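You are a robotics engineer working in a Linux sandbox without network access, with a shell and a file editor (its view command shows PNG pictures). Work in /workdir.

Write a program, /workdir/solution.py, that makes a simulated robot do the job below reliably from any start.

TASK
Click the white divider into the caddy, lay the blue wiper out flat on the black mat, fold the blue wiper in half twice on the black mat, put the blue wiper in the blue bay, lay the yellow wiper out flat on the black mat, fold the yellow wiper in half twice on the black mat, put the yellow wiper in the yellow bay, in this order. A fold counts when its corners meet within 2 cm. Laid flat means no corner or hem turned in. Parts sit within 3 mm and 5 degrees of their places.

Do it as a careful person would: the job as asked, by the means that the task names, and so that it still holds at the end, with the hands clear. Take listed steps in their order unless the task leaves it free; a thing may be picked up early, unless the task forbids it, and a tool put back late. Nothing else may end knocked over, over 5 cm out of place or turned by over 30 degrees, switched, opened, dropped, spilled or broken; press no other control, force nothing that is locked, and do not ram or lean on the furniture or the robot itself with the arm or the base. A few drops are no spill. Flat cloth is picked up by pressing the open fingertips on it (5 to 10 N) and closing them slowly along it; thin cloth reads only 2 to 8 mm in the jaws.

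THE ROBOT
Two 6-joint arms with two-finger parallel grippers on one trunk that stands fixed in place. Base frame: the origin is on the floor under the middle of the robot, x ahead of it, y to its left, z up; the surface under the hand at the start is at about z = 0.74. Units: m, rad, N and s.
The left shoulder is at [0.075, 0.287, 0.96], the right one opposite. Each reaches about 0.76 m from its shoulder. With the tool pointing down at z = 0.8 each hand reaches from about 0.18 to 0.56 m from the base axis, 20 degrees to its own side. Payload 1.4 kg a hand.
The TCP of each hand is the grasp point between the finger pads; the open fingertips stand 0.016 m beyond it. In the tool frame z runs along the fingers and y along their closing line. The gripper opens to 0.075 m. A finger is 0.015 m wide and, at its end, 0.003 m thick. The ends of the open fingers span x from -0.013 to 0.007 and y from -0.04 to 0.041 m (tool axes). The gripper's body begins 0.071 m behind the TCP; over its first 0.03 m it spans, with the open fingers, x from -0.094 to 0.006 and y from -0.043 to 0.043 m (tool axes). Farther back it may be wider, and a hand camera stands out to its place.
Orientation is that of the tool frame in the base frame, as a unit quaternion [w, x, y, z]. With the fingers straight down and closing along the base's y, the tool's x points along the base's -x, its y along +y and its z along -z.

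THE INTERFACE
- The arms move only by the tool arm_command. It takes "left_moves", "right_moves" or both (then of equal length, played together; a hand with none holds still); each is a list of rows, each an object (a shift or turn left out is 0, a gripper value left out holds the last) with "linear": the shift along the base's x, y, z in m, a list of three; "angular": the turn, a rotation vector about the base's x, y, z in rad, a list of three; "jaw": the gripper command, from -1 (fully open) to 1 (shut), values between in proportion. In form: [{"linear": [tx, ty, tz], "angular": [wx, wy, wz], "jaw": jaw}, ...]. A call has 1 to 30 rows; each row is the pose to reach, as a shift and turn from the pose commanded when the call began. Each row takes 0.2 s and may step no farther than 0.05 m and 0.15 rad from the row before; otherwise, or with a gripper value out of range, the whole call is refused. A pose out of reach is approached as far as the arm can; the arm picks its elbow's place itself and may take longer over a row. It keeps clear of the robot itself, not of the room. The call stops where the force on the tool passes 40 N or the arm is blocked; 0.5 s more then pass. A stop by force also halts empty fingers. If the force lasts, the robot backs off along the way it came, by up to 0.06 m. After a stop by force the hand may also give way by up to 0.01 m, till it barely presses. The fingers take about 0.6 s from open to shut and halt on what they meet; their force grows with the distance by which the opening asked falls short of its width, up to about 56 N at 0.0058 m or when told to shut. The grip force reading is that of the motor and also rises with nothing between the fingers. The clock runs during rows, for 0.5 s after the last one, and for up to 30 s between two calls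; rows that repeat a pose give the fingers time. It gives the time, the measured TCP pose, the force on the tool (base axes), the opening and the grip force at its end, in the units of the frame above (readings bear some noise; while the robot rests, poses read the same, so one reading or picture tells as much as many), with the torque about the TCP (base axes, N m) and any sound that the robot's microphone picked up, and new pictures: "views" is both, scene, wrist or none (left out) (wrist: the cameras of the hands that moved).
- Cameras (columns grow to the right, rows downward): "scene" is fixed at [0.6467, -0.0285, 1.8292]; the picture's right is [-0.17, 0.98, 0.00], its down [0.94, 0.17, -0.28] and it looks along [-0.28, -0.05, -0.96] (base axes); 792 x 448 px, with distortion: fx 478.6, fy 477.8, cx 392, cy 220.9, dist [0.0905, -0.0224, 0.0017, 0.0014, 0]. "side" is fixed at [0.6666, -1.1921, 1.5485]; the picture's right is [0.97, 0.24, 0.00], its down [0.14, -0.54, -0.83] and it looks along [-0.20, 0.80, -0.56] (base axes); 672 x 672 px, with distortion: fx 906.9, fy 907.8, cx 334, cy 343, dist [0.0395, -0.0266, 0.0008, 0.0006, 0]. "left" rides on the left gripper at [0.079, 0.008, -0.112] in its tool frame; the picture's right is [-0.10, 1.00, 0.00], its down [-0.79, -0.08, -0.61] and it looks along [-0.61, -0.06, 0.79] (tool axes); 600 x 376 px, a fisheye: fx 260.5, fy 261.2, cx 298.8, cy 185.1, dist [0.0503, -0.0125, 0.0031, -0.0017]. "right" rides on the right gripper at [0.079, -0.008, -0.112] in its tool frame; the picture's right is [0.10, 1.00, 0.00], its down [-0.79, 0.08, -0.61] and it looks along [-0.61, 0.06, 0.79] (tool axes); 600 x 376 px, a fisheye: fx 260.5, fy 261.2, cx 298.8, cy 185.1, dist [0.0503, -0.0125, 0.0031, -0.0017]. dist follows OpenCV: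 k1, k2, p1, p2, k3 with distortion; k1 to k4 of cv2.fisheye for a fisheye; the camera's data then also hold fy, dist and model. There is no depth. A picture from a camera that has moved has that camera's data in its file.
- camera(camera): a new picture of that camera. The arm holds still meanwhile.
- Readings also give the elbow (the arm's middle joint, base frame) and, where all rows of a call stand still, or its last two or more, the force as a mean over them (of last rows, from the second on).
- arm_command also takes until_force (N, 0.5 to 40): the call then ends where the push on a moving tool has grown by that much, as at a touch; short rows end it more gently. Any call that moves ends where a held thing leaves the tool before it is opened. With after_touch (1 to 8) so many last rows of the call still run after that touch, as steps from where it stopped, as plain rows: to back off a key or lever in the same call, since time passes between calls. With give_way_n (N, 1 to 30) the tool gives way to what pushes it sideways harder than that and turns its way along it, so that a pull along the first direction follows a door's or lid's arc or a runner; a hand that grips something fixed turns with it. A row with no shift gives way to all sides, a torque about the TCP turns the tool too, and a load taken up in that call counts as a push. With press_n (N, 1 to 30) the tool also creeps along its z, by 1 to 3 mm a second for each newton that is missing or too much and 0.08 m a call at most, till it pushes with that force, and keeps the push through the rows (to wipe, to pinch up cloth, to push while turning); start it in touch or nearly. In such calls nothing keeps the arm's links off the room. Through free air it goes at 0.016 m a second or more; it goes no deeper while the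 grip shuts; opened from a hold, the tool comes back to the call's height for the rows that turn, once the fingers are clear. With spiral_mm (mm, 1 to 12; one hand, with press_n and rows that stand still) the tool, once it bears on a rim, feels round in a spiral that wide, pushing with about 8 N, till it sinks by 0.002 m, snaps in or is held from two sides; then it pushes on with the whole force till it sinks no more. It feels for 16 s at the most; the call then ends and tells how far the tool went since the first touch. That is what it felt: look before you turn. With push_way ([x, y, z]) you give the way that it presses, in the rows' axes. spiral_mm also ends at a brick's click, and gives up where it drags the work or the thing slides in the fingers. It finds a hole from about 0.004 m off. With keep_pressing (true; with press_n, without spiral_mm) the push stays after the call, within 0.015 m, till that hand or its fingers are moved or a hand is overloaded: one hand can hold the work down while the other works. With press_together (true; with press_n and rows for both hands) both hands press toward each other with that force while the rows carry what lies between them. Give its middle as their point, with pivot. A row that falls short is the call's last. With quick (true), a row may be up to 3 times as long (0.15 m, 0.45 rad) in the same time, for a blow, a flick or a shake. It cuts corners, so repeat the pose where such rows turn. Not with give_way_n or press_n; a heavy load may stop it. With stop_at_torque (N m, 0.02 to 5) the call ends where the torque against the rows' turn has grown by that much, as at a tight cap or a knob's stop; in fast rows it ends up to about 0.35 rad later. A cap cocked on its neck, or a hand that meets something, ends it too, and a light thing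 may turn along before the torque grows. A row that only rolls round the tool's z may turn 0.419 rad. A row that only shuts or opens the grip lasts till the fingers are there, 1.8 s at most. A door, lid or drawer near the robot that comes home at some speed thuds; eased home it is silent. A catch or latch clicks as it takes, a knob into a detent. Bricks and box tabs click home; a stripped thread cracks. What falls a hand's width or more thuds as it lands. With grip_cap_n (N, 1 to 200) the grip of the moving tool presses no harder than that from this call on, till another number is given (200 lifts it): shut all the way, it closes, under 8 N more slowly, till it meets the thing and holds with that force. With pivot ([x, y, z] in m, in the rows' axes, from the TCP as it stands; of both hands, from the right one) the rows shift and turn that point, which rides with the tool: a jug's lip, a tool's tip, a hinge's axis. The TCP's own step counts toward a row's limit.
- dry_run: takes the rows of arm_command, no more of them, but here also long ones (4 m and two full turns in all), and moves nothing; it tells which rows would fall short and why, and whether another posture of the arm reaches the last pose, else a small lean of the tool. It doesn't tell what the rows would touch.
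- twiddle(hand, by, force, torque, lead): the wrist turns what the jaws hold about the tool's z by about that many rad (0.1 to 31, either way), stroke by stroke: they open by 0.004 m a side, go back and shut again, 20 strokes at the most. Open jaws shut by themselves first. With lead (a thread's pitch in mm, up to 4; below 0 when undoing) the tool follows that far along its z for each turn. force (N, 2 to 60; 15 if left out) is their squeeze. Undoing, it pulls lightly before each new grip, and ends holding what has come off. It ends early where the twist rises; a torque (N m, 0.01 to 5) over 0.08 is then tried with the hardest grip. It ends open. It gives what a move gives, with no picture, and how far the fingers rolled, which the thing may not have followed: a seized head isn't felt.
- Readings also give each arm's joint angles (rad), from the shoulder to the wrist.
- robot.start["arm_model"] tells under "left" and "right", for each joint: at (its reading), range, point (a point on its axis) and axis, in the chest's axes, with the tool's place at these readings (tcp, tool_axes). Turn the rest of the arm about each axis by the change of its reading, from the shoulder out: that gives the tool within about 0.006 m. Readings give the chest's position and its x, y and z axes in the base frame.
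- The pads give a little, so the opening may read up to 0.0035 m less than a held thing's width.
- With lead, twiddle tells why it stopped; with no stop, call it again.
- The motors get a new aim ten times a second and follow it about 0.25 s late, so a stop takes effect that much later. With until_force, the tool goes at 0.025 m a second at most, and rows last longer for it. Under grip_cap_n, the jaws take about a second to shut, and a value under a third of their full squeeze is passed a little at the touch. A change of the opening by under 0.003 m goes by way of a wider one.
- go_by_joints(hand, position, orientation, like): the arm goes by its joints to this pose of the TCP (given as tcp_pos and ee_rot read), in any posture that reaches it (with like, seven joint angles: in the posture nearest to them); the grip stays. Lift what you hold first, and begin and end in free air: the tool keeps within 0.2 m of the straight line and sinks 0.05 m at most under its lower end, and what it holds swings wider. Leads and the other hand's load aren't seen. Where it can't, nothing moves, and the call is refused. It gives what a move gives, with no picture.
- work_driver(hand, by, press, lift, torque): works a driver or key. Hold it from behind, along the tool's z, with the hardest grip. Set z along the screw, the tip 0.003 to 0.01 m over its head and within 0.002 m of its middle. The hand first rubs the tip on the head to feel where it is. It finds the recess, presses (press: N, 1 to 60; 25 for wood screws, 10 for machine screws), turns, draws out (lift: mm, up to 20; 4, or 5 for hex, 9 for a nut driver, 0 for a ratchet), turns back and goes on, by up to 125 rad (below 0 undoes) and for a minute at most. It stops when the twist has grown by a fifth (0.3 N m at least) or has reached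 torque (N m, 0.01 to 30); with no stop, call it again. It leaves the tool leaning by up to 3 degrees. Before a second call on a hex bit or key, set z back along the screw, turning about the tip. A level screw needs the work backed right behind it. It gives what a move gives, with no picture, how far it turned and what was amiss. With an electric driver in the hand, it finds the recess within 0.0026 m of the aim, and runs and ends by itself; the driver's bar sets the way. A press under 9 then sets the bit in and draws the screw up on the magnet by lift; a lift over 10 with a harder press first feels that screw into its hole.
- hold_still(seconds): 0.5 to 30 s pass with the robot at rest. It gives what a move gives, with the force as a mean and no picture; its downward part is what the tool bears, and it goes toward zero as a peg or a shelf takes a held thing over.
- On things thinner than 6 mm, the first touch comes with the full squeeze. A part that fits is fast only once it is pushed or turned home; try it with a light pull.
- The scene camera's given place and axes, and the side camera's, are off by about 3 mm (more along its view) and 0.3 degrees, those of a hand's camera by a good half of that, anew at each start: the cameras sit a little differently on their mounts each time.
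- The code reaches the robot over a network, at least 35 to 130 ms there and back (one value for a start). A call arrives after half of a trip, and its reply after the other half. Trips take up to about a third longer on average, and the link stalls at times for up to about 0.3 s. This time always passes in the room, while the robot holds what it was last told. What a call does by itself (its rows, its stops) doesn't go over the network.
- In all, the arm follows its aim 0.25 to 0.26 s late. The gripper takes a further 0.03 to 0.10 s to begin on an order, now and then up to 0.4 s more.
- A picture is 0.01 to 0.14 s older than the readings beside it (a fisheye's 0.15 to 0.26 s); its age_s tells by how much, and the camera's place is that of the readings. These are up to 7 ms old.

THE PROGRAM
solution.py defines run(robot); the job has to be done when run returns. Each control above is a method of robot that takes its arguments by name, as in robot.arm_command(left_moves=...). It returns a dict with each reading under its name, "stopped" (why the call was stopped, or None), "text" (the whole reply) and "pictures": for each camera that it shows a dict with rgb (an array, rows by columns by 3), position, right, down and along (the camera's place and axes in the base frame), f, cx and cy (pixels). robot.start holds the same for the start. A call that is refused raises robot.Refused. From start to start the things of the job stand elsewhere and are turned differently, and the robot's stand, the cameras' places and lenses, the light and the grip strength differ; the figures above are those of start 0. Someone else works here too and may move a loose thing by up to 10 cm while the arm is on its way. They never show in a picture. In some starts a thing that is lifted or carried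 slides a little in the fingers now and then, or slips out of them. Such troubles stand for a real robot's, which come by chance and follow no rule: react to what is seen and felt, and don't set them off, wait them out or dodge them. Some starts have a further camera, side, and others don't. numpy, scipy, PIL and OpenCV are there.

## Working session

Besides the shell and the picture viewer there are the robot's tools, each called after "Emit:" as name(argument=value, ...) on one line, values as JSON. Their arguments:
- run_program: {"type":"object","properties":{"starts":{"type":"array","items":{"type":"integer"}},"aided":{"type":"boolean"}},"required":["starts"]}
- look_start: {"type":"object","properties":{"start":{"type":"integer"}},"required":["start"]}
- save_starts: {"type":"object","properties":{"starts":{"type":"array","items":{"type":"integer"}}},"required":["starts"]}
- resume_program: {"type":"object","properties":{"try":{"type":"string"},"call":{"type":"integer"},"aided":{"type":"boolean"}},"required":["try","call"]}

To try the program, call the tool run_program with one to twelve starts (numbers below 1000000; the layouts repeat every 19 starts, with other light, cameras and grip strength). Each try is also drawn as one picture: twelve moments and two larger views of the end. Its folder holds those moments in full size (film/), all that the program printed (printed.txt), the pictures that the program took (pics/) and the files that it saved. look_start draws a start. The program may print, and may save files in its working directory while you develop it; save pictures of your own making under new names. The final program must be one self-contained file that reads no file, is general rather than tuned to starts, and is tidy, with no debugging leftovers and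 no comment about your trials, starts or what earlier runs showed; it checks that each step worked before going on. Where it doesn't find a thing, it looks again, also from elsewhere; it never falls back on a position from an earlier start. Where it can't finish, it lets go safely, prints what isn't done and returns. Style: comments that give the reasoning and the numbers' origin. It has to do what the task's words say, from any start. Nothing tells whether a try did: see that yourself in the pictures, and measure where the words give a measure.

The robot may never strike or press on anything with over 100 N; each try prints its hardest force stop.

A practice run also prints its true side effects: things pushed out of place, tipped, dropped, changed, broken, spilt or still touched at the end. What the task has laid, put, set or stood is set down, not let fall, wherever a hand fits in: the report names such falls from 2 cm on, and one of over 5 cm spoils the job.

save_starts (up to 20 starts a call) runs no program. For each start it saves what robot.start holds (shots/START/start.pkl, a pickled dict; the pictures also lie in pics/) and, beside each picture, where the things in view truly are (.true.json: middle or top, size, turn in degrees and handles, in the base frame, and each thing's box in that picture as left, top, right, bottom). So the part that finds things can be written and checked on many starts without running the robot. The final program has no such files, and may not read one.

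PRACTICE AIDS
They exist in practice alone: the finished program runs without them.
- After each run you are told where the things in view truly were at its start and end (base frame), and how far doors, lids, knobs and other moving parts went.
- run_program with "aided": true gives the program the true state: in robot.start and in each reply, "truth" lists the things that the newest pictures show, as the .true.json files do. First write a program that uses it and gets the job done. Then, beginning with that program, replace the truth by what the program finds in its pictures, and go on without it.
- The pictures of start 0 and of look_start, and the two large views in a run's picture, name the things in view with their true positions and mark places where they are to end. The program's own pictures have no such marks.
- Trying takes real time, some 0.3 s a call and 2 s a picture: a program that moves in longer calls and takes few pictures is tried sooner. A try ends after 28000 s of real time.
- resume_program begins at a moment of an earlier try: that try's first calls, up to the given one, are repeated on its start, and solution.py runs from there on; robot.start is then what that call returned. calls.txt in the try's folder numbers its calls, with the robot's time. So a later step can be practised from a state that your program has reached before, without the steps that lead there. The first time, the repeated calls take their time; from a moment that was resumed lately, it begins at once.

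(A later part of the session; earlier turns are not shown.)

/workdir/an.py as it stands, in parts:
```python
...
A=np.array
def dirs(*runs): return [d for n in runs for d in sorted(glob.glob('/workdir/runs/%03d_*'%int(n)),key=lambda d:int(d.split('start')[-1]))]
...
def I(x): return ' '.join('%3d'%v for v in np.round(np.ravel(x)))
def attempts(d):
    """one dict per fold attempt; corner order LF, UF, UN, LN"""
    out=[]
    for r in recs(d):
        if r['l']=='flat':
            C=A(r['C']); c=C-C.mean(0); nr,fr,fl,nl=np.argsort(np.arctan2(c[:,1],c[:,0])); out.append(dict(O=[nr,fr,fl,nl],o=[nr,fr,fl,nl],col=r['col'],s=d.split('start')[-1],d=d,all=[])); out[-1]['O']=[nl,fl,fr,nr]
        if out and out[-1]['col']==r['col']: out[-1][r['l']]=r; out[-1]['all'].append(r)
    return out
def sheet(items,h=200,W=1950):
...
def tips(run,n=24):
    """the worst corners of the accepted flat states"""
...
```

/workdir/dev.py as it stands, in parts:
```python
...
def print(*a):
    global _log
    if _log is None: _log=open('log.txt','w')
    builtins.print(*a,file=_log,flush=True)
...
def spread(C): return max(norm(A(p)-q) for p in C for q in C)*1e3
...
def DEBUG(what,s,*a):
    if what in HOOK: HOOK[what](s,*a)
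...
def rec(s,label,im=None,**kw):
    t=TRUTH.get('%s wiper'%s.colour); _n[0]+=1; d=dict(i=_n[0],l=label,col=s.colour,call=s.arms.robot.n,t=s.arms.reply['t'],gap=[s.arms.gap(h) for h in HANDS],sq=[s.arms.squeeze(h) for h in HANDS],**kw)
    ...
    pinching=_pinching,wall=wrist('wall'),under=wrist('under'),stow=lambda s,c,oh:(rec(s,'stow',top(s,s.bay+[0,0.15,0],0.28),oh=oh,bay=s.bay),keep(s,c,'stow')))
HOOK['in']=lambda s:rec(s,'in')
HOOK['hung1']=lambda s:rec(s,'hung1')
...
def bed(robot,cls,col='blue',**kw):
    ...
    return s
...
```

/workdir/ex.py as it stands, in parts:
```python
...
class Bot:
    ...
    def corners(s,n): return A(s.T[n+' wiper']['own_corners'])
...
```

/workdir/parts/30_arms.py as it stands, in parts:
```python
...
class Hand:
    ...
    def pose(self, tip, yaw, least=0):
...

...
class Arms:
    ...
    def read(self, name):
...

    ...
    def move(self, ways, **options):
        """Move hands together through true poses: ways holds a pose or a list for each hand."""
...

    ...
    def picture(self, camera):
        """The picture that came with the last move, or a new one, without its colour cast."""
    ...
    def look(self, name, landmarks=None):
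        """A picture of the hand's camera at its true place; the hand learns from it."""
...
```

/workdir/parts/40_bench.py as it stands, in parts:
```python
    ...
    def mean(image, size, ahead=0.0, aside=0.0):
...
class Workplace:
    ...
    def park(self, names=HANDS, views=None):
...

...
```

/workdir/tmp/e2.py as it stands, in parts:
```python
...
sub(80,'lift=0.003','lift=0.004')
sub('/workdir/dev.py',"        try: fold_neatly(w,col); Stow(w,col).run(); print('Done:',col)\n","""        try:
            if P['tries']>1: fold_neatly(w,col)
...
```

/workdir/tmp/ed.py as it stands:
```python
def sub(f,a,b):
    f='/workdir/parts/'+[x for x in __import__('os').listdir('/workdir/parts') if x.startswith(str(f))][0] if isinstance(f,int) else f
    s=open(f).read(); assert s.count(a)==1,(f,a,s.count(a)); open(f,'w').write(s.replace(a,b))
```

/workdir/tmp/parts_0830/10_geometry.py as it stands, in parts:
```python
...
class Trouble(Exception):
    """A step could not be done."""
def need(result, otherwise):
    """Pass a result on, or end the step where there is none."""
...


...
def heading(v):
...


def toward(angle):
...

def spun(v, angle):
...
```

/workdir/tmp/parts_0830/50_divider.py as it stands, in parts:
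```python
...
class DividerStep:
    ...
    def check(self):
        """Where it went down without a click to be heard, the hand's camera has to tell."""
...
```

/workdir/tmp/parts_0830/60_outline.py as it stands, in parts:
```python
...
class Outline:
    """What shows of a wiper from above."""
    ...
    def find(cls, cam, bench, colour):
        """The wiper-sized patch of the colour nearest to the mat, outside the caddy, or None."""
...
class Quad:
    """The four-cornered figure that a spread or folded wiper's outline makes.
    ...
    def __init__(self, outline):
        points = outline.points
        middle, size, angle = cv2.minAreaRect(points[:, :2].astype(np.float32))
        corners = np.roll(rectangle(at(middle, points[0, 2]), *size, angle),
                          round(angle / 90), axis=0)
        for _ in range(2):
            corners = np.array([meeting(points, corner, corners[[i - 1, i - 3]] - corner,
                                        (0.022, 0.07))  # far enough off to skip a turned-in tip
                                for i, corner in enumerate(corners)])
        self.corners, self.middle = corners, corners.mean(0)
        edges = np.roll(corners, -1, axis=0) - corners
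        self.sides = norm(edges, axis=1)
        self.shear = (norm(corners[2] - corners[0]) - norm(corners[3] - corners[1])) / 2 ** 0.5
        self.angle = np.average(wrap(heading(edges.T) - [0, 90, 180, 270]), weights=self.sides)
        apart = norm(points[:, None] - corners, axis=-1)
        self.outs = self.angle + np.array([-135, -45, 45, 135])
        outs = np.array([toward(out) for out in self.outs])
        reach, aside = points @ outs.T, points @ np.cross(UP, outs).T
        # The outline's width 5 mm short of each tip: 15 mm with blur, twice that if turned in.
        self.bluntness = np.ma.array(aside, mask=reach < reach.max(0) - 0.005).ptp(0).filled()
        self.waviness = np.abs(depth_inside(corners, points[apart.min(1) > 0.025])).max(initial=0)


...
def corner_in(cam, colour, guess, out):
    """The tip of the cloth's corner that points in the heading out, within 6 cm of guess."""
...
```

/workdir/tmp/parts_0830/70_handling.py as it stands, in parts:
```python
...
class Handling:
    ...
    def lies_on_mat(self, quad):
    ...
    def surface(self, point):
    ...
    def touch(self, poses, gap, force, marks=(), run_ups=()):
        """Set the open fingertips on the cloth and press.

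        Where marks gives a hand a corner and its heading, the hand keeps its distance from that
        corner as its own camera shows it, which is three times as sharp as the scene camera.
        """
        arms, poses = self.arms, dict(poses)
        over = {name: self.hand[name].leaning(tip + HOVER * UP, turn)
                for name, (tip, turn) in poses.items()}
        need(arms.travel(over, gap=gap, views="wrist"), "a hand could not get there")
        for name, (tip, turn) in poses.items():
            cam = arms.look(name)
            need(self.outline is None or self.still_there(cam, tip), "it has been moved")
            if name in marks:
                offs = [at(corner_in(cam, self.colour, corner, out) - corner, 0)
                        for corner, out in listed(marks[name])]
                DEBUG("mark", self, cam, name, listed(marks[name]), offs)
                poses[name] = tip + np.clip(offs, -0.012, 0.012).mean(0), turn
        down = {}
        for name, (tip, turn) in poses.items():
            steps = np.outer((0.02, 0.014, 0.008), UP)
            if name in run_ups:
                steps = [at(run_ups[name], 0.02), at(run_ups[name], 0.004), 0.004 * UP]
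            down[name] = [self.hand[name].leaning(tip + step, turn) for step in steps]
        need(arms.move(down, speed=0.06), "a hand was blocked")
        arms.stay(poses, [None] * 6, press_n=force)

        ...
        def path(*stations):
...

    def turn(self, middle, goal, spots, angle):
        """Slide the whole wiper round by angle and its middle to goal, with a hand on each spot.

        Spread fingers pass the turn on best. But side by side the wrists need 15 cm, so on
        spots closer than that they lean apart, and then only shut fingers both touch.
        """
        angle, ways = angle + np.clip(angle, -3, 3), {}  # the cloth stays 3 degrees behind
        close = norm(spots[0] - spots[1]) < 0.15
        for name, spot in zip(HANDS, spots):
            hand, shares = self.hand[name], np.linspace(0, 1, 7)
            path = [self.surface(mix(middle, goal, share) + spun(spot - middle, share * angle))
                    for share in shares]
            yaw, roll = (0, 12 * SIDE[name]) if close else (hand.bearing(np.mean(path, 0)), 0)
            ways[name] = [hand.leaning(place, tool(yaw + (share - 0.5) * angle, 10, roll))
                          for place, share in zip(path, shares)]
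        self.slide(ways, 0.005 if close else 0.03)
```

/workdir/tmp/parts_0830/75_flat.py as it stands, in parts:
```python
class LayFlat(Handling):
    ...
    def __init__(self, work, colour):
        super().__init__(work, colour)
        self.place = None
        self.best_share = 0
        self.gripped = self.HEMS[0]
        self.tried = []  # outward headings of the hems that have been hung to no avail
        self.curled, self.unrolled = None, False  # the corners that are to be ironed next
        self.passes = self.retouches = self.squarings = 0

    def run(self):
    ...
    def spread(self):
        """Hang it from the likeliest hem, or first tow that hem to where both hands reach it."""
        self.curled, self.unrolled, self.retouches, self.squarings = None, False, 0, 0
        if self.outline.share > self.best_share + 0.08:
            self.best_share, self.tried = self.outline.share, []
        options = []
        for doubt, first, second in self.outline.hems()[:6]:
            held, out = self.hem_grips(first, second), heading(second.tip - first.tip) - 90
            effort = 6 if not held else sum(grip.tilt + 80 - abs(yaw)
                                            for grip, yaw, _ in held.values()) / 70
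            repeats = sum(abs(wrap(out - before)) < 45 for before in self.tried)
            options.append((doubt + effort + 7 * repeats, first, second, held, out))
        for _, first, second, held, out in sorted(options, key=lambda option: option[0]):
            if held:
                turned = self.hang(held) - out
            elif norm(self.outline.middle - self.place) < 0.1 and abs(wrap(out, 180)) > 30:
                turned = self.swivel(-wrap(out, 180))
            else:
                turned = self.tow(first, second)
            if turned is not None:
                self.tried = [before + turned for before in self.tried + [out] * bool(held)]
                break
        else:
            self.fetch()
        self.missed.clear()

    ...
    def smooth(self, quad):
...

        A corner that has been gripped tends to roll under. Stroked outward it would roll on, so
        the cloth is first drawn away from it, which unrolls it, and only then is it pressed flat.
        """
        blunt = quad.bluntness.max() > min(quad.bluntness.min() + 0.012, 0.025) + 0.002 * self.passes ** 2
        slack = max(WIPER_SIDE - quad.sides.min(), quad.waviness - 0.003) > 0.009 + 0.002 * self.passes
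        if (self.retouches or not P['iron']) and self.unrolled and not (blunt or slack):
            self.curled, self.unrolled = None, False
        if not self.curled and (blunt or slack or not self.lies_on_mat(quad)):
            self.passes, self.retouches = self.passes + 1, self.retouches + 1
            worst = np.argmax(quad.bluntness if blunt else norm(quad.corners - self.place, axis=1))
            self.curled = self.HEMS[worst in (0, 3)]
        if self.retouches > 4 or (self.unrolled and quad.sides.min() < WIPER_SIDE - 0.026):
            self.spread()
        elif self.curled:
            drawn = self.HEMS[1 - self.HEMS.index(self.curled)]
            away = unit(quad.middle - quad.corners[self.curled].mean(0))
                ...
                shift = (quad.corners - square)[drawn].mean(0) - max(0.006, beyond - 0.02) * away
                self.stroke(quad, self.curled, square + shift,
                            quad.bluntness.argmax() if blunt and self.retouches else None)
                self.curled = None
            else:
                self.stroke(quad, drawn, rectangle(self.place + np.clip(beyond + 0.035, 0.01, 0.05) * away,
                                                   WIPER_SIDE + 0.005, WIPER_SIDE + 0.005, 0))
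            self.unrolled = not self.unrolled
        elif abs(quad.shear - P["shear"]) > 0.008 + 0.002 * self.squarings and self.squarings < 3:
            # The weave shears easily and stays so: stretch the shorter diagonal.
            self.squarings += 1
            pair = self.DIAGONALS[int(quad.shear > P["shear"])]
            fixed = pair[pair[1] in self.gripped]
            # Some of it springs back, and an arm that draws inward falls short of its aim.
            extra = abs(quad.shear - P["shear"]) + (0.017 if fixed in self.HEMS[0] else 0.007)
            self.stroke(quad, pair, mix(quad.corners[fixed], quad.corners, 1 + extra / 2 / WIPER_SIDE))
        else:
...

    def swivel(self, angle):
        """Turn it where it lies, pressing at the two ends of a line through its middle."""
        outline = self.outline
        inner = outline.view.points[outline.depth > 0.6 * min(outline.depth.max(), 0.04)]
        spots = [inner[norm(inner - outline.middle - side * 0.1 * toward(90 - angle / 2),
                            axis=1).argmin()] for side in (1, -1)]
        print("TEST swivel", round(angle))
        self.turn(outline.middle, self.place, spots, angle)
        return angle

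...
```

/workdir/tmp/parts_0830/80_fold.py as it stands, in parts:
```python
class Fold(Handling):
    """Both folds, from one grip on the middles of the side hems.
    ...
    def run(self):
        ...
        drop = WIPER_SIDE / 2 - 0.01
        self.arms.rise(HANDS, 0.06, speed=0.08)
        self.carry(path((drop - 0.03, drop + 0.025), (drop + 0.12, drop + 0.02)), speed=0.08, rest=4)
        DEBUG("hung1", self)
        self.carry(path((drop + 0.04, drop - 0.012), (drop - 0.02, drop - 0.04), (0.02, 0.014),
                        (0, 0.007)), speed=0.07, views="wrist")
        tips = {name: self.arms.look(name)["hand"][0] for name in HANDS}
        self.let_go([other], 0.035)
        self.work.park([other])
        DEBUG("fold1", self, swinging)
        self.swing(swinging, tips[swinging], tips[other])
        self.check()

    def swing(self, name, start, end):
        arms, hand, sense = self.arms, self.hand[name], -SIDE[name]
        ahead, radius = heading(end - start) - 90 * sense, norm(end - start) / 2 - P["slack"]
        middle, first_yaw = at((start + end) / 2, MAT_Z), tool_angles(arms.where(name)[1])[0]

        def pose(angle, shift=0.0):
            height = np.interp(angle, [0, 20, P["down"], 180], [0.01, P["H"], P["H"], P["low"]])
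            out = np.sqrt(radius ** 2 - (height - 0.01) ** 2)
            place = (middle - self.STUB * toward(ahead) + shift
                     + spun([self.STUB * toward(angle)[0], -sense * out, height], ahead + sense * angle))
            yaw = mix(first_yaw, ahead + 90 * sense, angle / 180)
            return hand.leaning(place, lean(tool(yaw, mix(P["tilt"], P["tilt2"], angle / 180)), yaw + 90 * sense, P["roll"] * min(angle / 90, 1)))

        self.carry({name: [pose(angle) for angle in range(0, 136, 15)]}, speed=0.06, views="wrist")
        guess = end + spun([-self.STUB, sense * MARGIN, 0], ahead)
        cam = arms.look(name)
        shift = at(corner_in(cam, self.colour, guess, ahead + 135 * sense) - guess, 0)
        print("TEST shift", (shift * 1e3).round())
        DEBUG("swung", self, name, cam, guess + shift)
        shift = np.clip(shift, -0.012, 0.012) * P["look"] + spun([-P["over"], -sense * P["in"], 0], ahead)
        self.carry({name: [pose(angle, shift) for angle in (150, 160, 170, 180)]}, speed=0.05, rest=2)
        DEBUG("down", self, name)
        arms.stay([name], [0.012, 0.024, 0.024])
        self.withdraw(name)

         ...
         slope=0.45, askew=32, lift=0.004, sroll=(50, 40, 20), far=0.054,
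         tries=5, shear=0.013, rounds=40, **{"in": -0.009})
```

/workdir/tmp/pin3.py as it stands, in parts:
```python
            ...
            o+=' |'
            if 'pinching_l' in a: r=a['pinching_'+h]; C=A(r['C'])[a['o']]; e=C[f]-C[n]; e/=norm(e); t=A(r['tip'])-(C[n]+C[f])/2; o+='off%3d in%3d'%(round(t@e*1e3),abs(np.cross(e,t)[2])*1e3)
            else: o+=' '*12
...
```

```bash
cd /workdir/tmp; cat > e6.py <<'E'
from ed import sub
sub(60,'''        # The outline's width 5 mm short''','''        self.diagonals = np.ptp(reach[:, :2], axis=0)  # from tip to tip
        # The outline's width 5 mm short''')
sub(75,'''        elif abs(quad.shear - P["shear"])''','''        elif not self.turned and quad.diagonals[0] < quad.diagonals[1] + 0.001:
            # The weave is stiffer along one diagonal, which therefore lies a little longer. The
            # second fold keeps the plies in line best with that one ending at the far left.
            self.turned = True
            self.swivel(90 if self.gripped == self.HEMS[0] else -90, P["arm"])
            self.gripped = [2, 3]  # on the left, they end under the other plies
        elif abs(quad.shear - P["shear"])''')
sub(75,'''        self.curled, self.unrolled, self.retouches, self.squarings = None, False, 0, 0
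''','''        self.curled, self.unrolled, self.turned = None, False, False
        self.retouches = self.squarings = 0
''')
sub(75,'''        self.passes = self.retouches = self.squarings = 0
''','''        self.turned = False
        self.passes = self.retouches = self.squarings = 0
''')
sub(75,'def swivel(self, angle):','def swivel(self, angle, radius=0.1):')
sub(75,'side * 0.1 * toward','side * radius * toward')
sub(80,'shear=0.013','shear=0.006, arm=0.12')
sub(70,'''        need(arms.move(down, speed=0.06), "a hand was blocked")
''','''        if not arms.move(down, speed=0.06):
            self.missed += [tip for tip, _ in poses.values()]
            raise Trouble("a hand was blocked")
''')
E
python3 e6.py; cd ..; for s in 273_start186 273_start191 278_start205; do grep -B4 -m1 "TEST smooth \[2, 0" runs/$s/log.txt | cut -c1-90; done
cat > solution.py <<'E'
import sys; sys.path[:0]=['/workdir','/workdir/tmp']
from dev import *
@guard
def run(robot):
    s=bed(robot,LayFlat); s.passes=1; s.run(); Fold(s.work,'blue').run()
E
```

```text
#39 th/stroke/slide/rise/glide t127(+1.3) | l [0.2822, 0.1646, 0.827] F[-0.7, 0.1, -2.5] g
#40 overview/park/travel/glide t132(+4.8) | l [0.1257, 0.5497, 0.9435] F[-1.38, -1.83, -0.
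REC 4 see
TEST quad 0.997 [283. 285. 284. 285.] [15. 19. 12. 13.] 3 -1 -8
TEST smooth [2, 0] [[0.0, 0.0], [-18.0, -18.0]]
#44 th/stroke/slide/rise/glide t134(+1.2) | l [0.319, 0.1045, 0.8283] F[2.4, -1.8, -1.5] g
#45 overview/park/travel/glide t139(+4.8) | l [0.1103, 0.5767, 0.9461] F[-0.09, 0.75, 0.37
REC 4 see
TEST quad 0.997 [283. 284. 284. 283.] [15.  8. 15. 16.] 3 0 -6
TEST smooth [2, 0] [[0.0, 0.0], [-18.0, -17.0]]
#54 th/stroke/slide/rise/glide t173(+1.2) | l [0.2828, 0.1708, 0.8249] F[0.3, 0.6, -0.7] g
#55 overview/park/travel/glide t179(+5.6) | l [0.1212, 0.5566, 0.9466] F[-0.65, -2.07, -1.
REC 5 see
TEST quad 1.005 [285. 282. 285. 283.] [17. 17. 15. 15.] 3 -1 -3
TEST smooth [2, 0] [[0.0, 0.0], [-17.0, -16.0]]
```

Emit:
resume_program(try="273_start191", call=45, aided=true)

```text
start 191: the program ran to its end; ended at 252 s after 32 calls; force stops 0; side effects: none; picture: runs/280_start191/film.png
truly, at the start (base frame, m): white divider middle [0.438, -0.227, 0.771], turned 1.0 degrees; blue wiper middle [0.395, 0.321, 0.76], its own corners [[0.341, 0.409, 0.741], [0.361, 0.308, 0.741], [0.394, 0.225, 0.741], [0.461, 0.392, 0.743]], 31% lying open; black mat top [0.52, 0.01, 0.743], turned -90.0 degrees; blue bay top [0.406, -0.36, 0.744], turned -90.0 degrees; yellow wiper middle [0.654, 0.312, 0.756], its own corners [[0.636, 0.361, 0.741], [0.703, 0.306, 0.741], [0.707, 0.198, 0.75], [0.52, 0.35, 0.741]], 36% lying open; yellow bay top [0.594, -0.36, 0.744], turned -90.0 degrees
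truly, at the end (base frame, m): white divider middle [0.5, -0.36, 0.775], turned -90.0 degrees; blue wiper middle [0.423, 0.06, 0.747], its own corners [[0.491, 0.133, 0.749], [0.491, 0.132, 0.748], [0.486, 0.124, 0.744], [0.489, 0.119, 0.744]], 27% lying open; black mat top [0.52, 0.01, 0.743], turned -90.0 degrees; blue bay top [0.406, -0.36, 0.744], turned -90.0 degrees; yellow wiper middle [0.654, 0.312, 0.756], its own corners [[0.636, 0.361, 0.741], [0.703, 0.306, 0.741], [0.707, 0.198, 0.75], [0.52, 0.35, 0.741]], 36% lying open; yellow bay top [0.594, -0.36, 0.744], turned -90.0 degrees
```

```bash
cd /workdir; python3 an.py cone+notes+flats 280; python3 tmp/pin2.py 280 2>&1 | tail -1; grep -v "^REC" runs/280*/log.txt | cut -c1-170 | head -30; python3 an.py show 280 all "see|fold2" 300
```

```text
08:29:23
start shear | fold1 top-bottom x,y(along swing): lying, held | end P1 P2 P3 rel P4: x (y) (z) = spread flat top | stowed
 191b@15   4 r|  4   0,  4   3|  2   2  -3 ( 14  13   5) (  5   4   0) =15 14 19 @32
191 done 0 sees [3, 0] 
191: (k2 b15 w3 s-6)S(k48 b17 w17 s7)21(k8 b15 w3 s5) // 
TypeError: 'NoneType' object is not subscriptable
TEST quad 0.997 [283. 285. 284. 283.] [15.  9. 15. 15.] 3 -1 -6
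TEST swivel 90
#3 n/slide/touch/travel/glide t151(+12.7) | l [0.5453, 0.0627, 0.8281] F[-1.46, 0.62, -0.12] gap 29.8 g0 | r [0.3725, -0.1103, 0.8299] F[-2.59, -1.09, 0.26] gap 30.0 g0
   look l [1.7 0.6 1. ] [-1.6 -0.8 -1.3] change [1.7 0.6 1. ] [-1.6 -0.8 -1.3] sd 1.7
TEST still 0.0 0.0
   look r [ 1.9 -3.9  3.5] [-2.1  3.5  5.1] change [ 1.9 -3.9  3.5] [-2.1  3.5  5.1] sd 0.4
TEST still 0.0 0.0
#4 vel/turn/slide/touch/glide t153(+2.1) | l [0.5512, 0.0649, 0.7699] F[-0.7, -0.2, 0.2] gap 29.8 g0 | r [0.38, -0.1142, 0.7619] F[-0.3, 0.6, 2.3] gap 30.0 g0
#5 ivel/turn/slide/touch/stay t155(+1.9) | l [0.5511, 0.0647, 0.7626] F[0.38, -0.3, 4.94] gap 29.8 g0 | r [0.3802, -0.1142, 0.7574] F[-1.42, -0.89, 4.87] gap 30.0 g0
#6 th/swivel/turn/slide/glide t161(+5.6) | l [0.3983, 0.0557, 0.7617] F[1.8, 0.5, 5.4] gap 29.8 g0 | r [0.5664, -0.1193, 0.7506] F[4.4, 1.4, -1.2] gap 30.0 g0
#7 ivel/turn/slide/rise/glide t162(+1.2) | l [0.3907, 0.0547, 0.8267] F[0.0, 0.5, -1.4] gap 29.8 g0 | r [0.57, -0.1184, 0.8166] F[-6.4, -1.8, 0.6] gap 30.0 g0
#8 overview/park/travel/glide t168(+5.8) | l [0.1093, 0.5719, 0.9474] F[-0.57, -0.5, -0.52] gap 29.8 g0 | r [0.1065, -0.5571, 0.9425] F[-0.53, 0.61, -0.51] gap 30.0 g0
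TEST quad 0.924 [287. 284. 286. 237.] [16. 15. 10. 17.] 17 -18 7
TEST smooth [2, 1] [[1.0, 53.0], [89.0, 33.0]]
#9 e/slide/touch/travel/glide t174(+6.2) | l [0.5974, 0.0486, 0.8301] F[-5.38, 2.12, 0.32] gap 5.9 g0 | r [0.5357, -0.1947, 0.8208] F[-2.67, -0.24, 0.42] gap 5.6 g0
   look l [1.2 0.9 1.1] [-1.1 -1.8 -3.9] change [ 0.   0.2 -0.2] [ 0.2 -0.2 -1.2] sd 1.5
TEST still 0.0 0.02
   look r [ 0.7 -4.   3.2] [ 2.9 -1.7  1.7] change [-0.1  0.6 -0.3] [-4.4 -6.7 -7.6] sd 0.5
TEST still 0.0 0.03
#10 h/stroke/slide/touch/glide t176(+2.2) | l [0.6065, 0.0444, 0.7679] F[0.3, -0.6, 1.3] gap 5.9 g0 | r [0.5435, -0.1857, 0.7652] F[-6.8, -1.3, 0.5] gap 5.6 g0
#11 th/stroke/slide/touch/stay t179(+3.0) | l [0.6132, 0.0418, 0.7637] F[-2.14, 0.97, 5.41] gap 4.7 g3 | r [0.5439, -0.1861, 0.7589] F[-2.11, -0.87, 4.87] gap 4.8 g0
#12 smooth/stroke/slide/glide t183(+3.5) | l [0.6046, 0.1031, 0.7629] F[4.9, -2.7, 5.7] gap 5.7 g0 | r [0.6349, -0.1519, 0.7532] F[-2.1, 0.0, 3.3] gap 5.1 g0
#13 th/stroke/slide/rise/glide t184(+1.4) | l [0.5937, 0.1129, 0.8221] F[-2.1, 0.1, -1.0] gap 5.5 g0 | r [0.6339, -0.1527, 0.8171] F[7.3, 1.4, -0.6] gap 5.2 g0
#14 overview/park/travel/glide t190(+5.6) | l [0.1067, 0.5726, 0.9448] F[0.06, 2.03, 0.14] gap 5.5 g0 | r [0.118, -0.5477, 0.9472] F[-0.26, -1.03, -0.39] gap 5.2 g0
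TEST quad 0.989 [286. 283. 277. 285.] [15. 14. 13. 13.] 3 5 5
#16 pinch/touch/travel/glide t197(+7.0) | l [0.4948, 0.1044, 0.832] F[-3.33, 1.01, 0.05] gap 40.4 g0 | r [0.5132, -0.153, 0.8261] F[0.3, 0.21, 0.44] gap 39.8 g0
   look l [1.8 0.7 0.9] [-1.5 -1.2 -0.8] change [ 0.  -0.1  0. ] [-0.4 -0.8  0.5] sd 2.2
TEST still 0.0 0.0
   look r [ 0.9 -4.3  3.2] [-3.9 -2.   2.8] change [-0.2  0.1 -0.1] [-4.1 -3.1 -1.1] sd 1.4
TEST still 0.0 0.0
08:29:23
```

View /workdir/tmp/a.png

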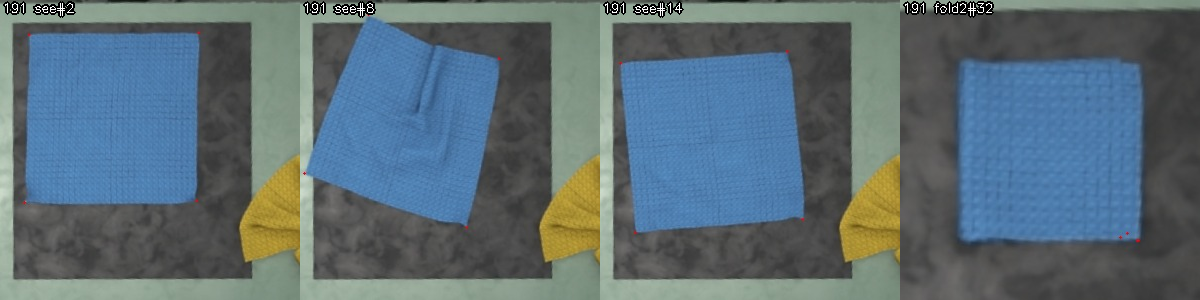

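```bash
cd /workdir; cat > tmp/cm.py <<'E'
import sys; sys.path.insert(0,'/workdir')
from an import *
np.set_printoptions(suppress=True,precision=2,linewidth=200)
X=[];N=[]
for d in dirs(*sys.argv[1:]):
    T=open(d+'/log.txt').read()
    for a in attempts(d):
        if 'fold2' not in a or 'pinching_l' not in a: continue
        g=lambda l:A(a[l]['C'])[a['o']]*1e3; C,F,E,D=g('pinching_l'),g('fold1'),g('fold2'),g('down')
        if max(abs((E[1]-E[0])[0]),abs((E[2]-E[3])[0]),abs((F[1]-F[0])[0]))>12: continue
        pos=re.search(r'^#%d '%a['swung']['call'],T,re.M).start(); s=[float(x) for x in re.search(r'TEST shift \[([^\]]*)',T[pos:])[1].split()]
        ins=[abs(np.cross((C[f]-C[n])/norm(C[f]-C[n]),A(a['pinching_'+h]['tip'])*1e3-C[n])[2]) for h,n,f in(('l',3,2),('r',0,1))]
        m=(E[:2]-E[2:]).mean(0); t=A(a['down']['tip'])*1e3-D[2:].mean(0); v=F[2:].mean(0)-F[:2].mean(0); mv=(D-F)[2:].mean(0); rel=m-(D[:2]-D[2:]).mean(0); t1=A(a['fold1']['tip'])*1e3-F[:2].mean(0)
        X.append([m[0],m[1],s[0],s[1],*ins,t[0],t[1],t[2],v[0],v[1],mv[0],mv[1],rel[0],rel[1],t1[0],t1[1],1-a['o'][0]%2]); N.append(a['s']+a['col'][0])
X=A(X); names='mx my sx sy inl inr tx ty tz vx vy mvx mvy relx rely t1x t1y o'.split()
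print('    ',' '.join('%4s'%n for n in names))
for i in np.argsort(X[:,1]):
    if abs(X[i,1])>6: print(N[i],' '.join('%4d'%round(v) for v in X[i]))
print(len(X)); 
for l,v in(('mean',X.mean(0)),('sd',X.std(0)),('c mx',np.corrcoef(X.T)[0]*100),('c my',np.corrcoef(X.T)[1]*100)): print('%4s'%l,' '.join('%4.0f'%x for x in v))
for y,cols in(('my','sx sy'),('mx','sx sy'),('my','tx ty'),('mx','tx ty'),('my','tx ty t1x t1y inr vx'),('mx','tx ty t1x t1y inr vx'),('tx','sx sy'),('ty','sx sy')):
    M=np.column_stack([X[:,names.index(c)]-X[:,names.index(c)].mean() for c in cols.split()]+[np.ones(len(X))]); Y=X[:,names.index(y)]; b=np.linalg.lstsq(M,Y,rcond=None)[0]; print(y,cols,b,(Y-M@b).std().round(1))
E
python3 tmp/cm.py 264 265 273 278 279 280
```

```text
       mx   my   sx   sy  inl  inr   tx   ty   tz   vx   vy  mvx  mvy relx rely  t1x  t1y    o
212y   21  -24   13   -2   19   16 -109  -25   16   -6  284   -2    3    1    2 -125   12    0
165b   14  -20   12    8   17   14 -111  -14   16   -1  282    0    2    0    0 -125   12    0
200b    6  -16   11    3   18   14 -114  -10   14   13  277    0    3    0    0 -110   13    0
176b    6  -13    2   -3   15   17 -125   -8   14   12  282    0    0    0    0 -123   15    0
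195b   17  -12   16    1   16   15 -112  -18   14  -14  284   -3    3    0    0 -128    7    0
189b   17  -10   16   14   18   16 -103    4    8    1  276   -4    3    1    0 -122   11    0
206y   -7   -9    3    5   16   10 -124   -6   18   12  268    0    2    0    1 -110    5    0
178y   18   -9    1    7   17   16 -109  -11    4   -6  278   -7    8   -1    0 -124   11    1
180y    4   -9    7    3   19   17 -119  -13   12    6  280   -5    6    0    0 -125   16    1
162b    0   -8   -1    2   17   14 -128  -17   13    0  282    0    0    0   -1 -127   11    0
161y   13   -8   13   18   19   17 -107  -16   16   -2  284   -2    3    0    0 -123   13    1
180b    4   -8   11    1   18   18 -125   -9   15   11  282    0    2    1    0 -126   16    0
173y    4   -8    6   11   19   14 -123  -11   15   -4  284    0    4   -1   -1 -128    7    1
165y   -2   -8   -1    4   17   14 -129  -18   15   -2  284    0    0    0    0 -126   11    0
175y    4   -8    5    5   18   14 -124  -13   15   -2  285    0    0    0    0 -125    9    1
175b  -10   -6    2    0   15   13 -131  -12   13   10  276    0    1    0    0 -118    7    0
169y    3   -6    8    4   18   15 -127  -18   16    6  285   -1    2    0    0 -125   16    0
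162y    0   -6    7    2   15   16 -126  -17   10    4  276    0    2   -2    3 -126   13    1
164b   -2   -6    3    3   16   15 -126  -20   16    0  282   -1    2    0    0 -124   12    0
181b    4   -6    1    4   17   16 -126  -13   16   -6  285    0    0    0    0 -126   11    0
211b    3    6   18    5   17   16 -121   -2   16   12  282    0    2    0    0 -124   16    0
172y    6    7    5    7   14   15 -121   -4   15   -2  282    0    2    0    0 -127   14    1
210b   -6    8    5    4   15   16 -126   -6   15    6  286    0    1    0    0 -123   14    0
183b   -8   11    2    4   15   18 -130   -8   17   -3  278    0    2    0   -1 -128   11    0
191b    4   11    4    9   15   17 -123   -8   16   -3  280   -2    4    0    0 -128    9    1
185y   -6   19    8    4   17   18 -125   -6   17    1  280    1    1    0   -2 -123   14    0
70
mean    3   -2    6    5   17   16 -122   -8   15    3  281   -1    2    0   -0 -123   12    0
  sd    6    7    4    4    2    1    6    6    2    7    3    1    2    0    1    5    3    0
c mx  100  -49   38   32   29    5   84   -4  -37  -39    5  -52   50   12    9  -26   -6   25
c my  -49  100  -10    8  -24   30  -41   51   33   16    1   23  -14    9  -35    0   20   -3
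my sx sy [-0.2   0.2  -2.03] 6.8
mx sx sy [0.45 0.42 3.27] 5.4
my tx ty [-0.54  0.57 -2.03] 5.1
mx tx ty [ 0.92 -0.07  3.27] 3.2
my tx ty t1x t1y inr vx [-0.76  0.83  0.32  0.35  0.99 -0.64 -2.03] 4.2
mx tx ty t1x t1y inr vx [ 0.94  0.04 -0.47  0.36 -0.47 -0.02  3.27] 2.7
tx sx sy [   0.54    0.52 -122.25] 4.4
ty sx sy [ 0.27  0.41 -8.31] 5.9
```

```bash
cd /workdir; cat >> tmp/cm.py <<'E'
print('----')
g=lambda s:np.column_stack([X[:,names.index(c)] for c in s.split()])
J=A([[.92,0],[-.76,.83]]); m=g('mx my'); s=np.clip(g('sx sy'),-12,12)
def rep(l,dl): r=m+(dl-dl.mean(0))@J.T; r-=r.mean(0); print(l,r.std(0),np.sort(norm(r,axis=1))[[-20,-10,-7,-5,-3,-1]].round())
for kx,ky in((1,1),(0,0),(.5,.5),(0,1),(.3,1),(.5,1),(.3,.5)): rep((kx,ky),s*[kx-1,ky-1])
v=g('vx vy'); u=v/norm(v,axis=1)[:,None]; t1=g('t1x t1y'); want=t1-2*(t1*u).sum(1)[:,None]*u
rep('mirror',want-g('tx ty')); rep('mirror pre',want-g('tx ty')-g('mvx mvy')); rep('mirror x',(want-g('tx ty')-g('mvx mvy'))*[1,0]); print((want-g('tx ty')-g('mvx mvy')).mean(0))
w2=-125*np.column_stack([u[:,1],-u[:,0]])-12*u; rep('fixed pre',w2-g('tx ty')-g('mvx mvy'))
M=np.column_stack([s-s.mean(0),np.ones(len(s))]); print(np.linalg.lstsq(M,m,rcond=None)[0], s.mean(0))
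E
python3 tmp/cm.py 264 265 273 278 279 280 | sed -n '/----/,$p'; python3 - <<'E'
import an
it=[]
for d in an.dirs(264,265,273,278,279,280):
    for a in an.attempts(d):
        if a['s']+a['col'][0] in '212y 165b 176b 178y 161y 185y 183b 194y 188y 192y 179y'.split()+['191b']*('280_' in d) and 'swung' in a: it.append((d+'/'+a['swung']['im'],a['s']+a['col'][0]))
an.sheet(it[:12],300,1600)
E
```

```text
----
(1, 1) [6.02 6.86] [ 8. 13. 16. 16. 21. 28.]
(0, 0) [5.75 7.15] [10. 13. 13. 14. 17. 26.]
(0.5, 0.5) [5.62 6.77] [ 9. 12. 13. 15. 20. 24.]
(0, 1) [5.75 7.15] [11. 12. 13. 14. 21. 25.]
(0.3, 1) [5.61 6.94] [ 9. 12. 12. 14. 20. 25.]
(0.5, 1) [5.62 6.86] [ 9. 12. 13. 15. 19. 25.]
(0.3, 0.5) [5.61 6.84] [ 9. 11. 12. 14. 21. 25.]
mirror [3.51 5.  ] [ 6.  8. 10. 10. 15. 20.]
mirror pre [3.77 5.27] [ 7.  9. 11. 12. 12. 19.]
mirror x [3.77 7.07] [ 8. 13. 13. 15. 17. 22.]
[-0.32 -3.53]
fixed pre [3.86 5.11] [ 7.  9.  9. 10. 11. 21.]
[[ 0.51 -0.24]
 [ 0.42  0.3 ]
 [ 3.27 -2.03]] [5.86 4.71]
```

View /workdir/tmp/a.png

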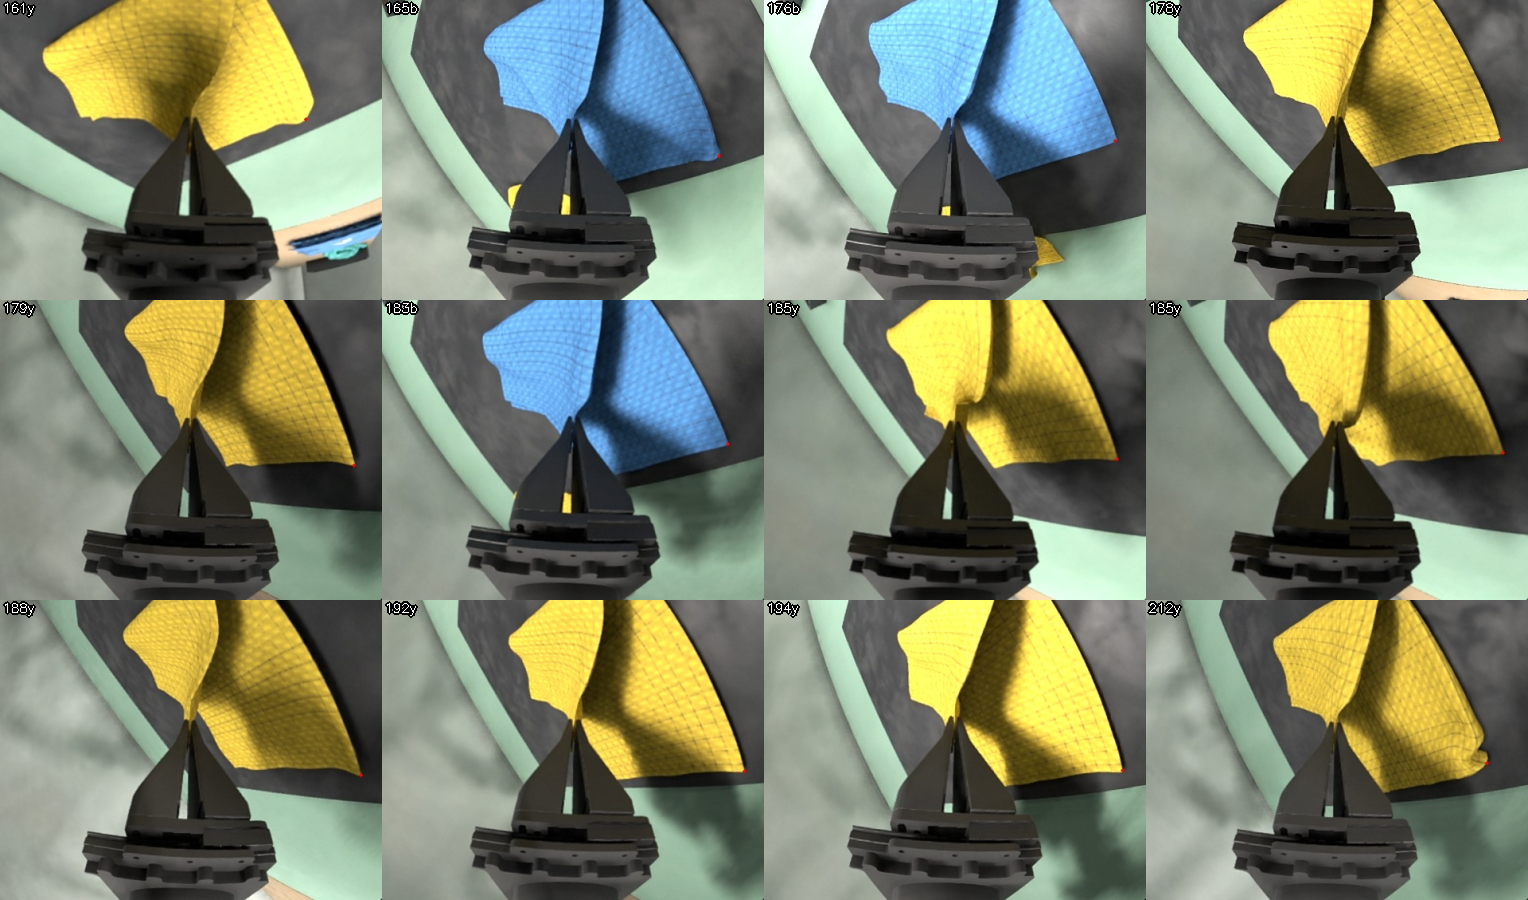

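```bash
cd /workdir; sed -i 's/1-a\[.o.\]\[0\]%2\]); N/1-a["o"][0]%2,*((A(a["down"]["tip"])-a["swung"]["k"])[:2]*1e3+s[:2]-np.clip(s[:2],-12,12)-[12,-11.3])]); N/; s/t1y o.\.split/t1y o lx ly'"'"'.split/' tmp/cm.py; cat >> tmp/cm.py <<'E'
rep('half',(w2+want)/2-g('tx ty')-g('mvx mvy')); rep('half lag',(w2+want)/2-g('tx ty')-g('mvx mvy')+g('lx ly')); rep('fixed lag',w2-g('tx ty')-g('mvx mvy')+g('lx ly'));rep('mirror lag',want-g('tx ty')-g('mvx mvy')+g('lx ly')); print('lag',g('lx ly').mean(0),g('lx ly').std(0))
best=g('tx ty')+g('mvx mvy')-m@np.linalg.inv(J).T
for cols in('vx','vx vy','t1x t1y vx vy','t1x t1y vx vy sx sy o'):
    M=g(cols); M=np.column_stack([M-M.mean(0),np.ones(len(M))]); w=np.ones(len(M))
    for _ in range(5): b=np.linalg.lstsq(M*w[:,None],best*w[:,None],rcond=None)[0]; w=1/np.sqrt(1+(norm(best-M@b,axis=1)/6)**2)
    print(cols,b.T); rep('fit',M@b-g('tx ty')-g('mvx mvy'))
o=X[:,names.index('o')]>0; print('o1 best',(best-w2)[o].mean(0),(best-w2)[o].std(0),(best-want)[o].mean(0),(best-want)[o].std(0),'o0',(best-w2)[~o].mean(0), 'o1 m',m[o].mean(0),m[o].std(0))
E
python3 tmp/cm.py 264 265 273 278 279 280 | sed -n '/^half \[/,$p'
```

```text
half [3.24 4.96] [ 7.  8.  9.  9. 11. 20.]
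half lag [3.72 5.42] [ 6.  8. 10. 12. 13. 24.]
fixed lag [4.25 5.56] [ 7.  9. 10. 11. 12. 25.]
mirror lag [4.2  5.72] [ 7. 10. 10. 15. 15. 23.]
lag [ 2.08 -3.68] [2.05 4.  ]
vx [[   0.17 -127.36]
 [   0.45   -6.99]]
fit [3.55 5.08] [ 7.  8.  9. 10. 11. 21.]
vx vy [[   0.17   -0.18 -127.23]
 [   0.45   -0.55   -6.77]]
fit [3.49 4.94] [ 6.  8.  9.  9. 11. 22.]
t1x t1y vx vy [[   0.4    -0.32    0.12    0.01 -126.92]
 [   0.17   -0.94    0.69   -0.24   -6.5 ]]
fit [3.22 4.77] [ 6.  8. 10. 10. 10. 20.]
t1x t1y vx vy sx sy o [[   0.34   -0.32    0.14   -0.01   -0.03   -0.04   -1.28 -126.98]
 [   0.22   -0.81    0.65   -0.26   -0.15   -0.08    0.1    -6.61]]
fit [3.2  4.78] [ 6.  8.  8. 10. 10. 20.]
o1 best [-3.32  3.12] [3.42 4.98] [-3.13  2.29] [3.54 4.71] o0 [-1.04  3.72] o1 m [ 5.86 -2.39] [4.92 5.42]
```

```bash
cd /workdir; python3 tmp/cm.py 273 278 279 280 | grep "^lag"; cd tmp; cat > e7.py <<'E'
from ed import sub
sub(70,'def turn(self, middle, goal, spots, angle):','def turn(self, middle, goal, spots, angle, detour=0.0):')
sub(70,'''            path = [self.surface(mix(middle, goal, share) + spun(spot - middle, share * angle))
                    for share in shares]''','''            path = [self.surface(mix(middle, goal, share) + np.sin(np.pi * share) * detour
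                                 + spun(spot - middle, share * angle)) for share in shares]''')
sub(75,'def swivel(self, angle, radius=0.1):','def swivel(self, angle, radius=0.1, detour=0.0):')
sub(75,'self.turn(outline.middle, self.place, spots, angle)','self.turn(outline.middle, self.place, spots, angle, detour)')
sub(75,'''            self.swivel(90 if self.gripped == self.HEMS[0] else -90, P["arm"])
''','''            detour = self.bench.mat - mix(quad.middle, self.place, 0.5)  # no corner leaves the mat
            self.swivel(90 if self.gripped == self.HEMS[0] else -90, P["arm"], detour)
''')
sub(75,'(blunt or slack or not self.lies_on_mat(quad))','(blunt or slack or abs(quad.angle) > 10 or not self.lies_on_mat(quad))')
sub(80,'''        self.work.park([other])
        DEBUG("fold1", self, swinging)
        self.swing(swinging, tips[swinging], tips[other])
        self.check()

    def swing(self, name, start, end):''','''        self.work.park([other], views="scene")
        goal = self.aim(tips[swinging])
        DEBUG("fold1", self, swinging)
        self.swing(swinging, tips[swinging], tips[other], goal)
        self.check()

    def aim(self, held):
        """Where the held end has to come down, so that the strip's two far corners meet."""
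        outline = Outline.find(self.arms.picture("scene"), self.bench, self.colour)
        right, left = Quad(need(outline, "it is out of sight")).corners[1:3]
        ahead = heading(left - right) - 90
        # Any slack between fingers and corner is partly drawn out by the swing.
        length = mix((right - held) @ toward(ahead), WIPER_SIDE / 2 - self.STUB, 0.5)
        DEBUG("aim", self, right, left)
        return left - spun([length + P["over"], P["in"], 0], ahead)

    def swing(self, name, start, end, goal):''')
sub(80,'''        guess = end + spun([-self.STUB, sense * MARGIN, 0], ahead)
        cam = arms.look(name)
        shift = at(corner_in(cam, self.colour, guess, ahead + 135 * sense) - guess, 0)
        print("TEST shift", (shift * 1e3).round())
        DEBUG("swung", self, name, cam, guess + shift)
        shift = np.clip(shift, -0.012, 0.012) * P["look"] + spun([-P["over"], -sense * P["in"], 0], ahead)
''','''        cam = arms.look(name)
        shift = np.clip(at(goal - pose(180)[0], 0), -0.03, 0.03)
        print("TEST shift", (shift * 1e3).round())
        DEBUG("swung", self, name, cam, goal)
''')
sub(80,'"in": -0.009','"in": 0.008')
sub('/workdir/dev.py',"HOOK['in']=","HOOK['aim']=lambda s,r,l:rec(s,'aim',r=r,left=l)\nHOOK['in']=")
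E
python3 e7.py; cd ..; cat > tmp/pin4.py <<'E'
import sys; sys.path.insert(0,'/workdir')
from an import *
rows=[];X=[]
for d in dirs(*sys.argv[1:]):
    T=open(d+'/log.txt').read(); n={}
    for a in attempts(d):
        if 'fold2' not in a: continue
        n[a['col']]=n.get(a['col'],0)+1; V=re.search('VARIANT '+a['col']+' (.)',T); g=lambda l:A(a[l]['C'])[a['o']]*1e3; C,F,E=g('flat'),g('fold1'),g('fold2')
        o='%s %s%s.%d o%d sh%3d a%3d'%(V[1] if V else '',a['s'],a['col'][0],n[a['col']],1-a['o'][0]%2,(norm(C[2]-C[0])-norm(C[3]-C[1]))*.707,a['flat']['angle'])
        c=a['pinching_l']['call']; sq=re.findall(r'gap ([\d.]+) g(\d+)',re.search(r'^#%d .*'%(c+1),T,re.M)[0])
        for k,(h,(i,f)) in enumerate((('l',(3,2)),('r',(0,1)))):
            C=g('pinching_'+h); e=C[f]-C[i]; e/=norm(e); t=A(a['pinching_'+h]['tip'])*1e3-(C[i]+C[f])/2
            o+=' |%s L%d g%-2s d%s e%s'%(I([t@e,abs(np.cross(e,t)[2])]),norm(C[f]-C[i]),sq[k][1],I((F[f]-F[i])[:2]),I((E[f]-E[i])[:2]))
        st=[r for r in a['all'] if r['l']=='stow'][1:]
        rows.append(o+' |aim%s lag%s m%s =%d/%d'%(I((A(a['aim']['left'])*1e3-F[2:].mean(0))[:2]),I((A(a['down']['tip'])-a['swung']['k'])[:2]*1e3),I((E[:2]-E[2:]).mean(0)[:2]),spread(E/1e3),spread(E[:,:2]/1e3))+(' bay %d'%spread(st[-1]['C']) if st and A(st[-1]['C'])[0,1]<-.2 else ''))
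print('\n'.join(sorted(rows)))
E
cat > solution.py <<'E'
import sys; sys.path[:0]=['/workdir','/workdir/tmp']
from dev import *
@guard
def run(robot):
    s=bed(robot,LayFlat); s.passes=1; s.run(); Fold(s.work,'blue').run()
E
```

```text
lag [ 2.7  -1.03] [2.13 1.23]
```

Emit:
resume_program(try="273_start191", call=45, aided=true)

```text
start 191: the program ran to its end; ended at 278 s after 42 calls; force stops 0; side effects: none; picture: runs/281_start191/film.png
truly, at the start (base frame, m): white divider middle [0.438, -0.227, 0.771], turned 1.0 degrees; blue wiper middle [0.395, 0.321, 0.76], its own corners [[0.341, 0.409, 0.741], [0.361, 0.308, 0.741], [0.394, 0.225, 0.741], [0.461, 0.392, 0.743]], 31% lying open; black mat top [0.52, 0.01, 0.743], turned -90.0 degrees; blue bay top [0.406, -0.36, 0.744], turned -90.0 degrees; yellow wiper middle [0.654, 0.312, 0.756], its own corners [[0.636, 0.361, 0.741], [0.703, 0.306, 0.741], [0.707, 0.198, 0.75], [0.52, 0.35, 0.741]], 36% lying open; yellow bay top [0.594, -0.36, 0.744], turned -90.0 degrees
truly, at the end (base frame, m): white divider middle [0.5, -0.36, 0.775], turned -90.0 degrees; blue wiper middle [0.424, 0.055, 0.748], its own corners [[0.487, 0.125, 0.763], [0.483, 0.126, 0.76], [0.49, 0.119, 0.746], [0.493, 0.118, 0.745]], 27% lying open; black mat top [0.52, 0.01, 0.743], turned -90.0 degrees; blue bay top [0.406, -0.36, 0.744], turned -90.0 degrees; yellow wiper middle [0.654, 0.312, 0.756], its own corners [[0.636, 0.361, 0.741], [0.703, 0.306, 0.741], [0.707, 0.198, 0.75], [0.52, 0.35, 0.741]], 36% lying open; yellow bay top [0.594, -0.36, 0.744], turned -90.0 degrees
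```

```bash
cd /workdir; python3 an.py notes+flats 281; python3 tmp/pin4.py 281 2>&1 | tail -1; grep -E "TEST (sh|q)|Error" runs/281*/log.txt; python3 an.py show 281 all "see|fold2" 250
```

```text
08:33:47
191 done 0 sees [4, 0] 
191: (k2 b16 w3 s-7)S(81)H(k15 b16 w10 s-2)30(k6 b17 w4 s0) // 
 191b.1 o1 sh  2 a  0 | -2  16 L284 g57 d  1  -1 e -3   1 |  3  16 L279 g57 d  0   3 e -4   1 |aim -2   1 lag  1  -2 m -6   7 =20/12
TEST quad 0.997 [283. 285. 284. 283.] [15.  9. 15. 16.] 3 0 -7
TEST quad 0.819 [295. 284. 120. 282.] [15. 15. 12. 38.] 94 -37 66
TEST quad 0.97 [276. 270. 276. 286.] [15. 16. 10. 15.] 10 -1 -2
TEST quad 1.0 [282. 279. 286. 288.] [17. 15. 11. 15.] 4 -1 0
TEST shift [-5. 11.  0.]
08:33:47
```

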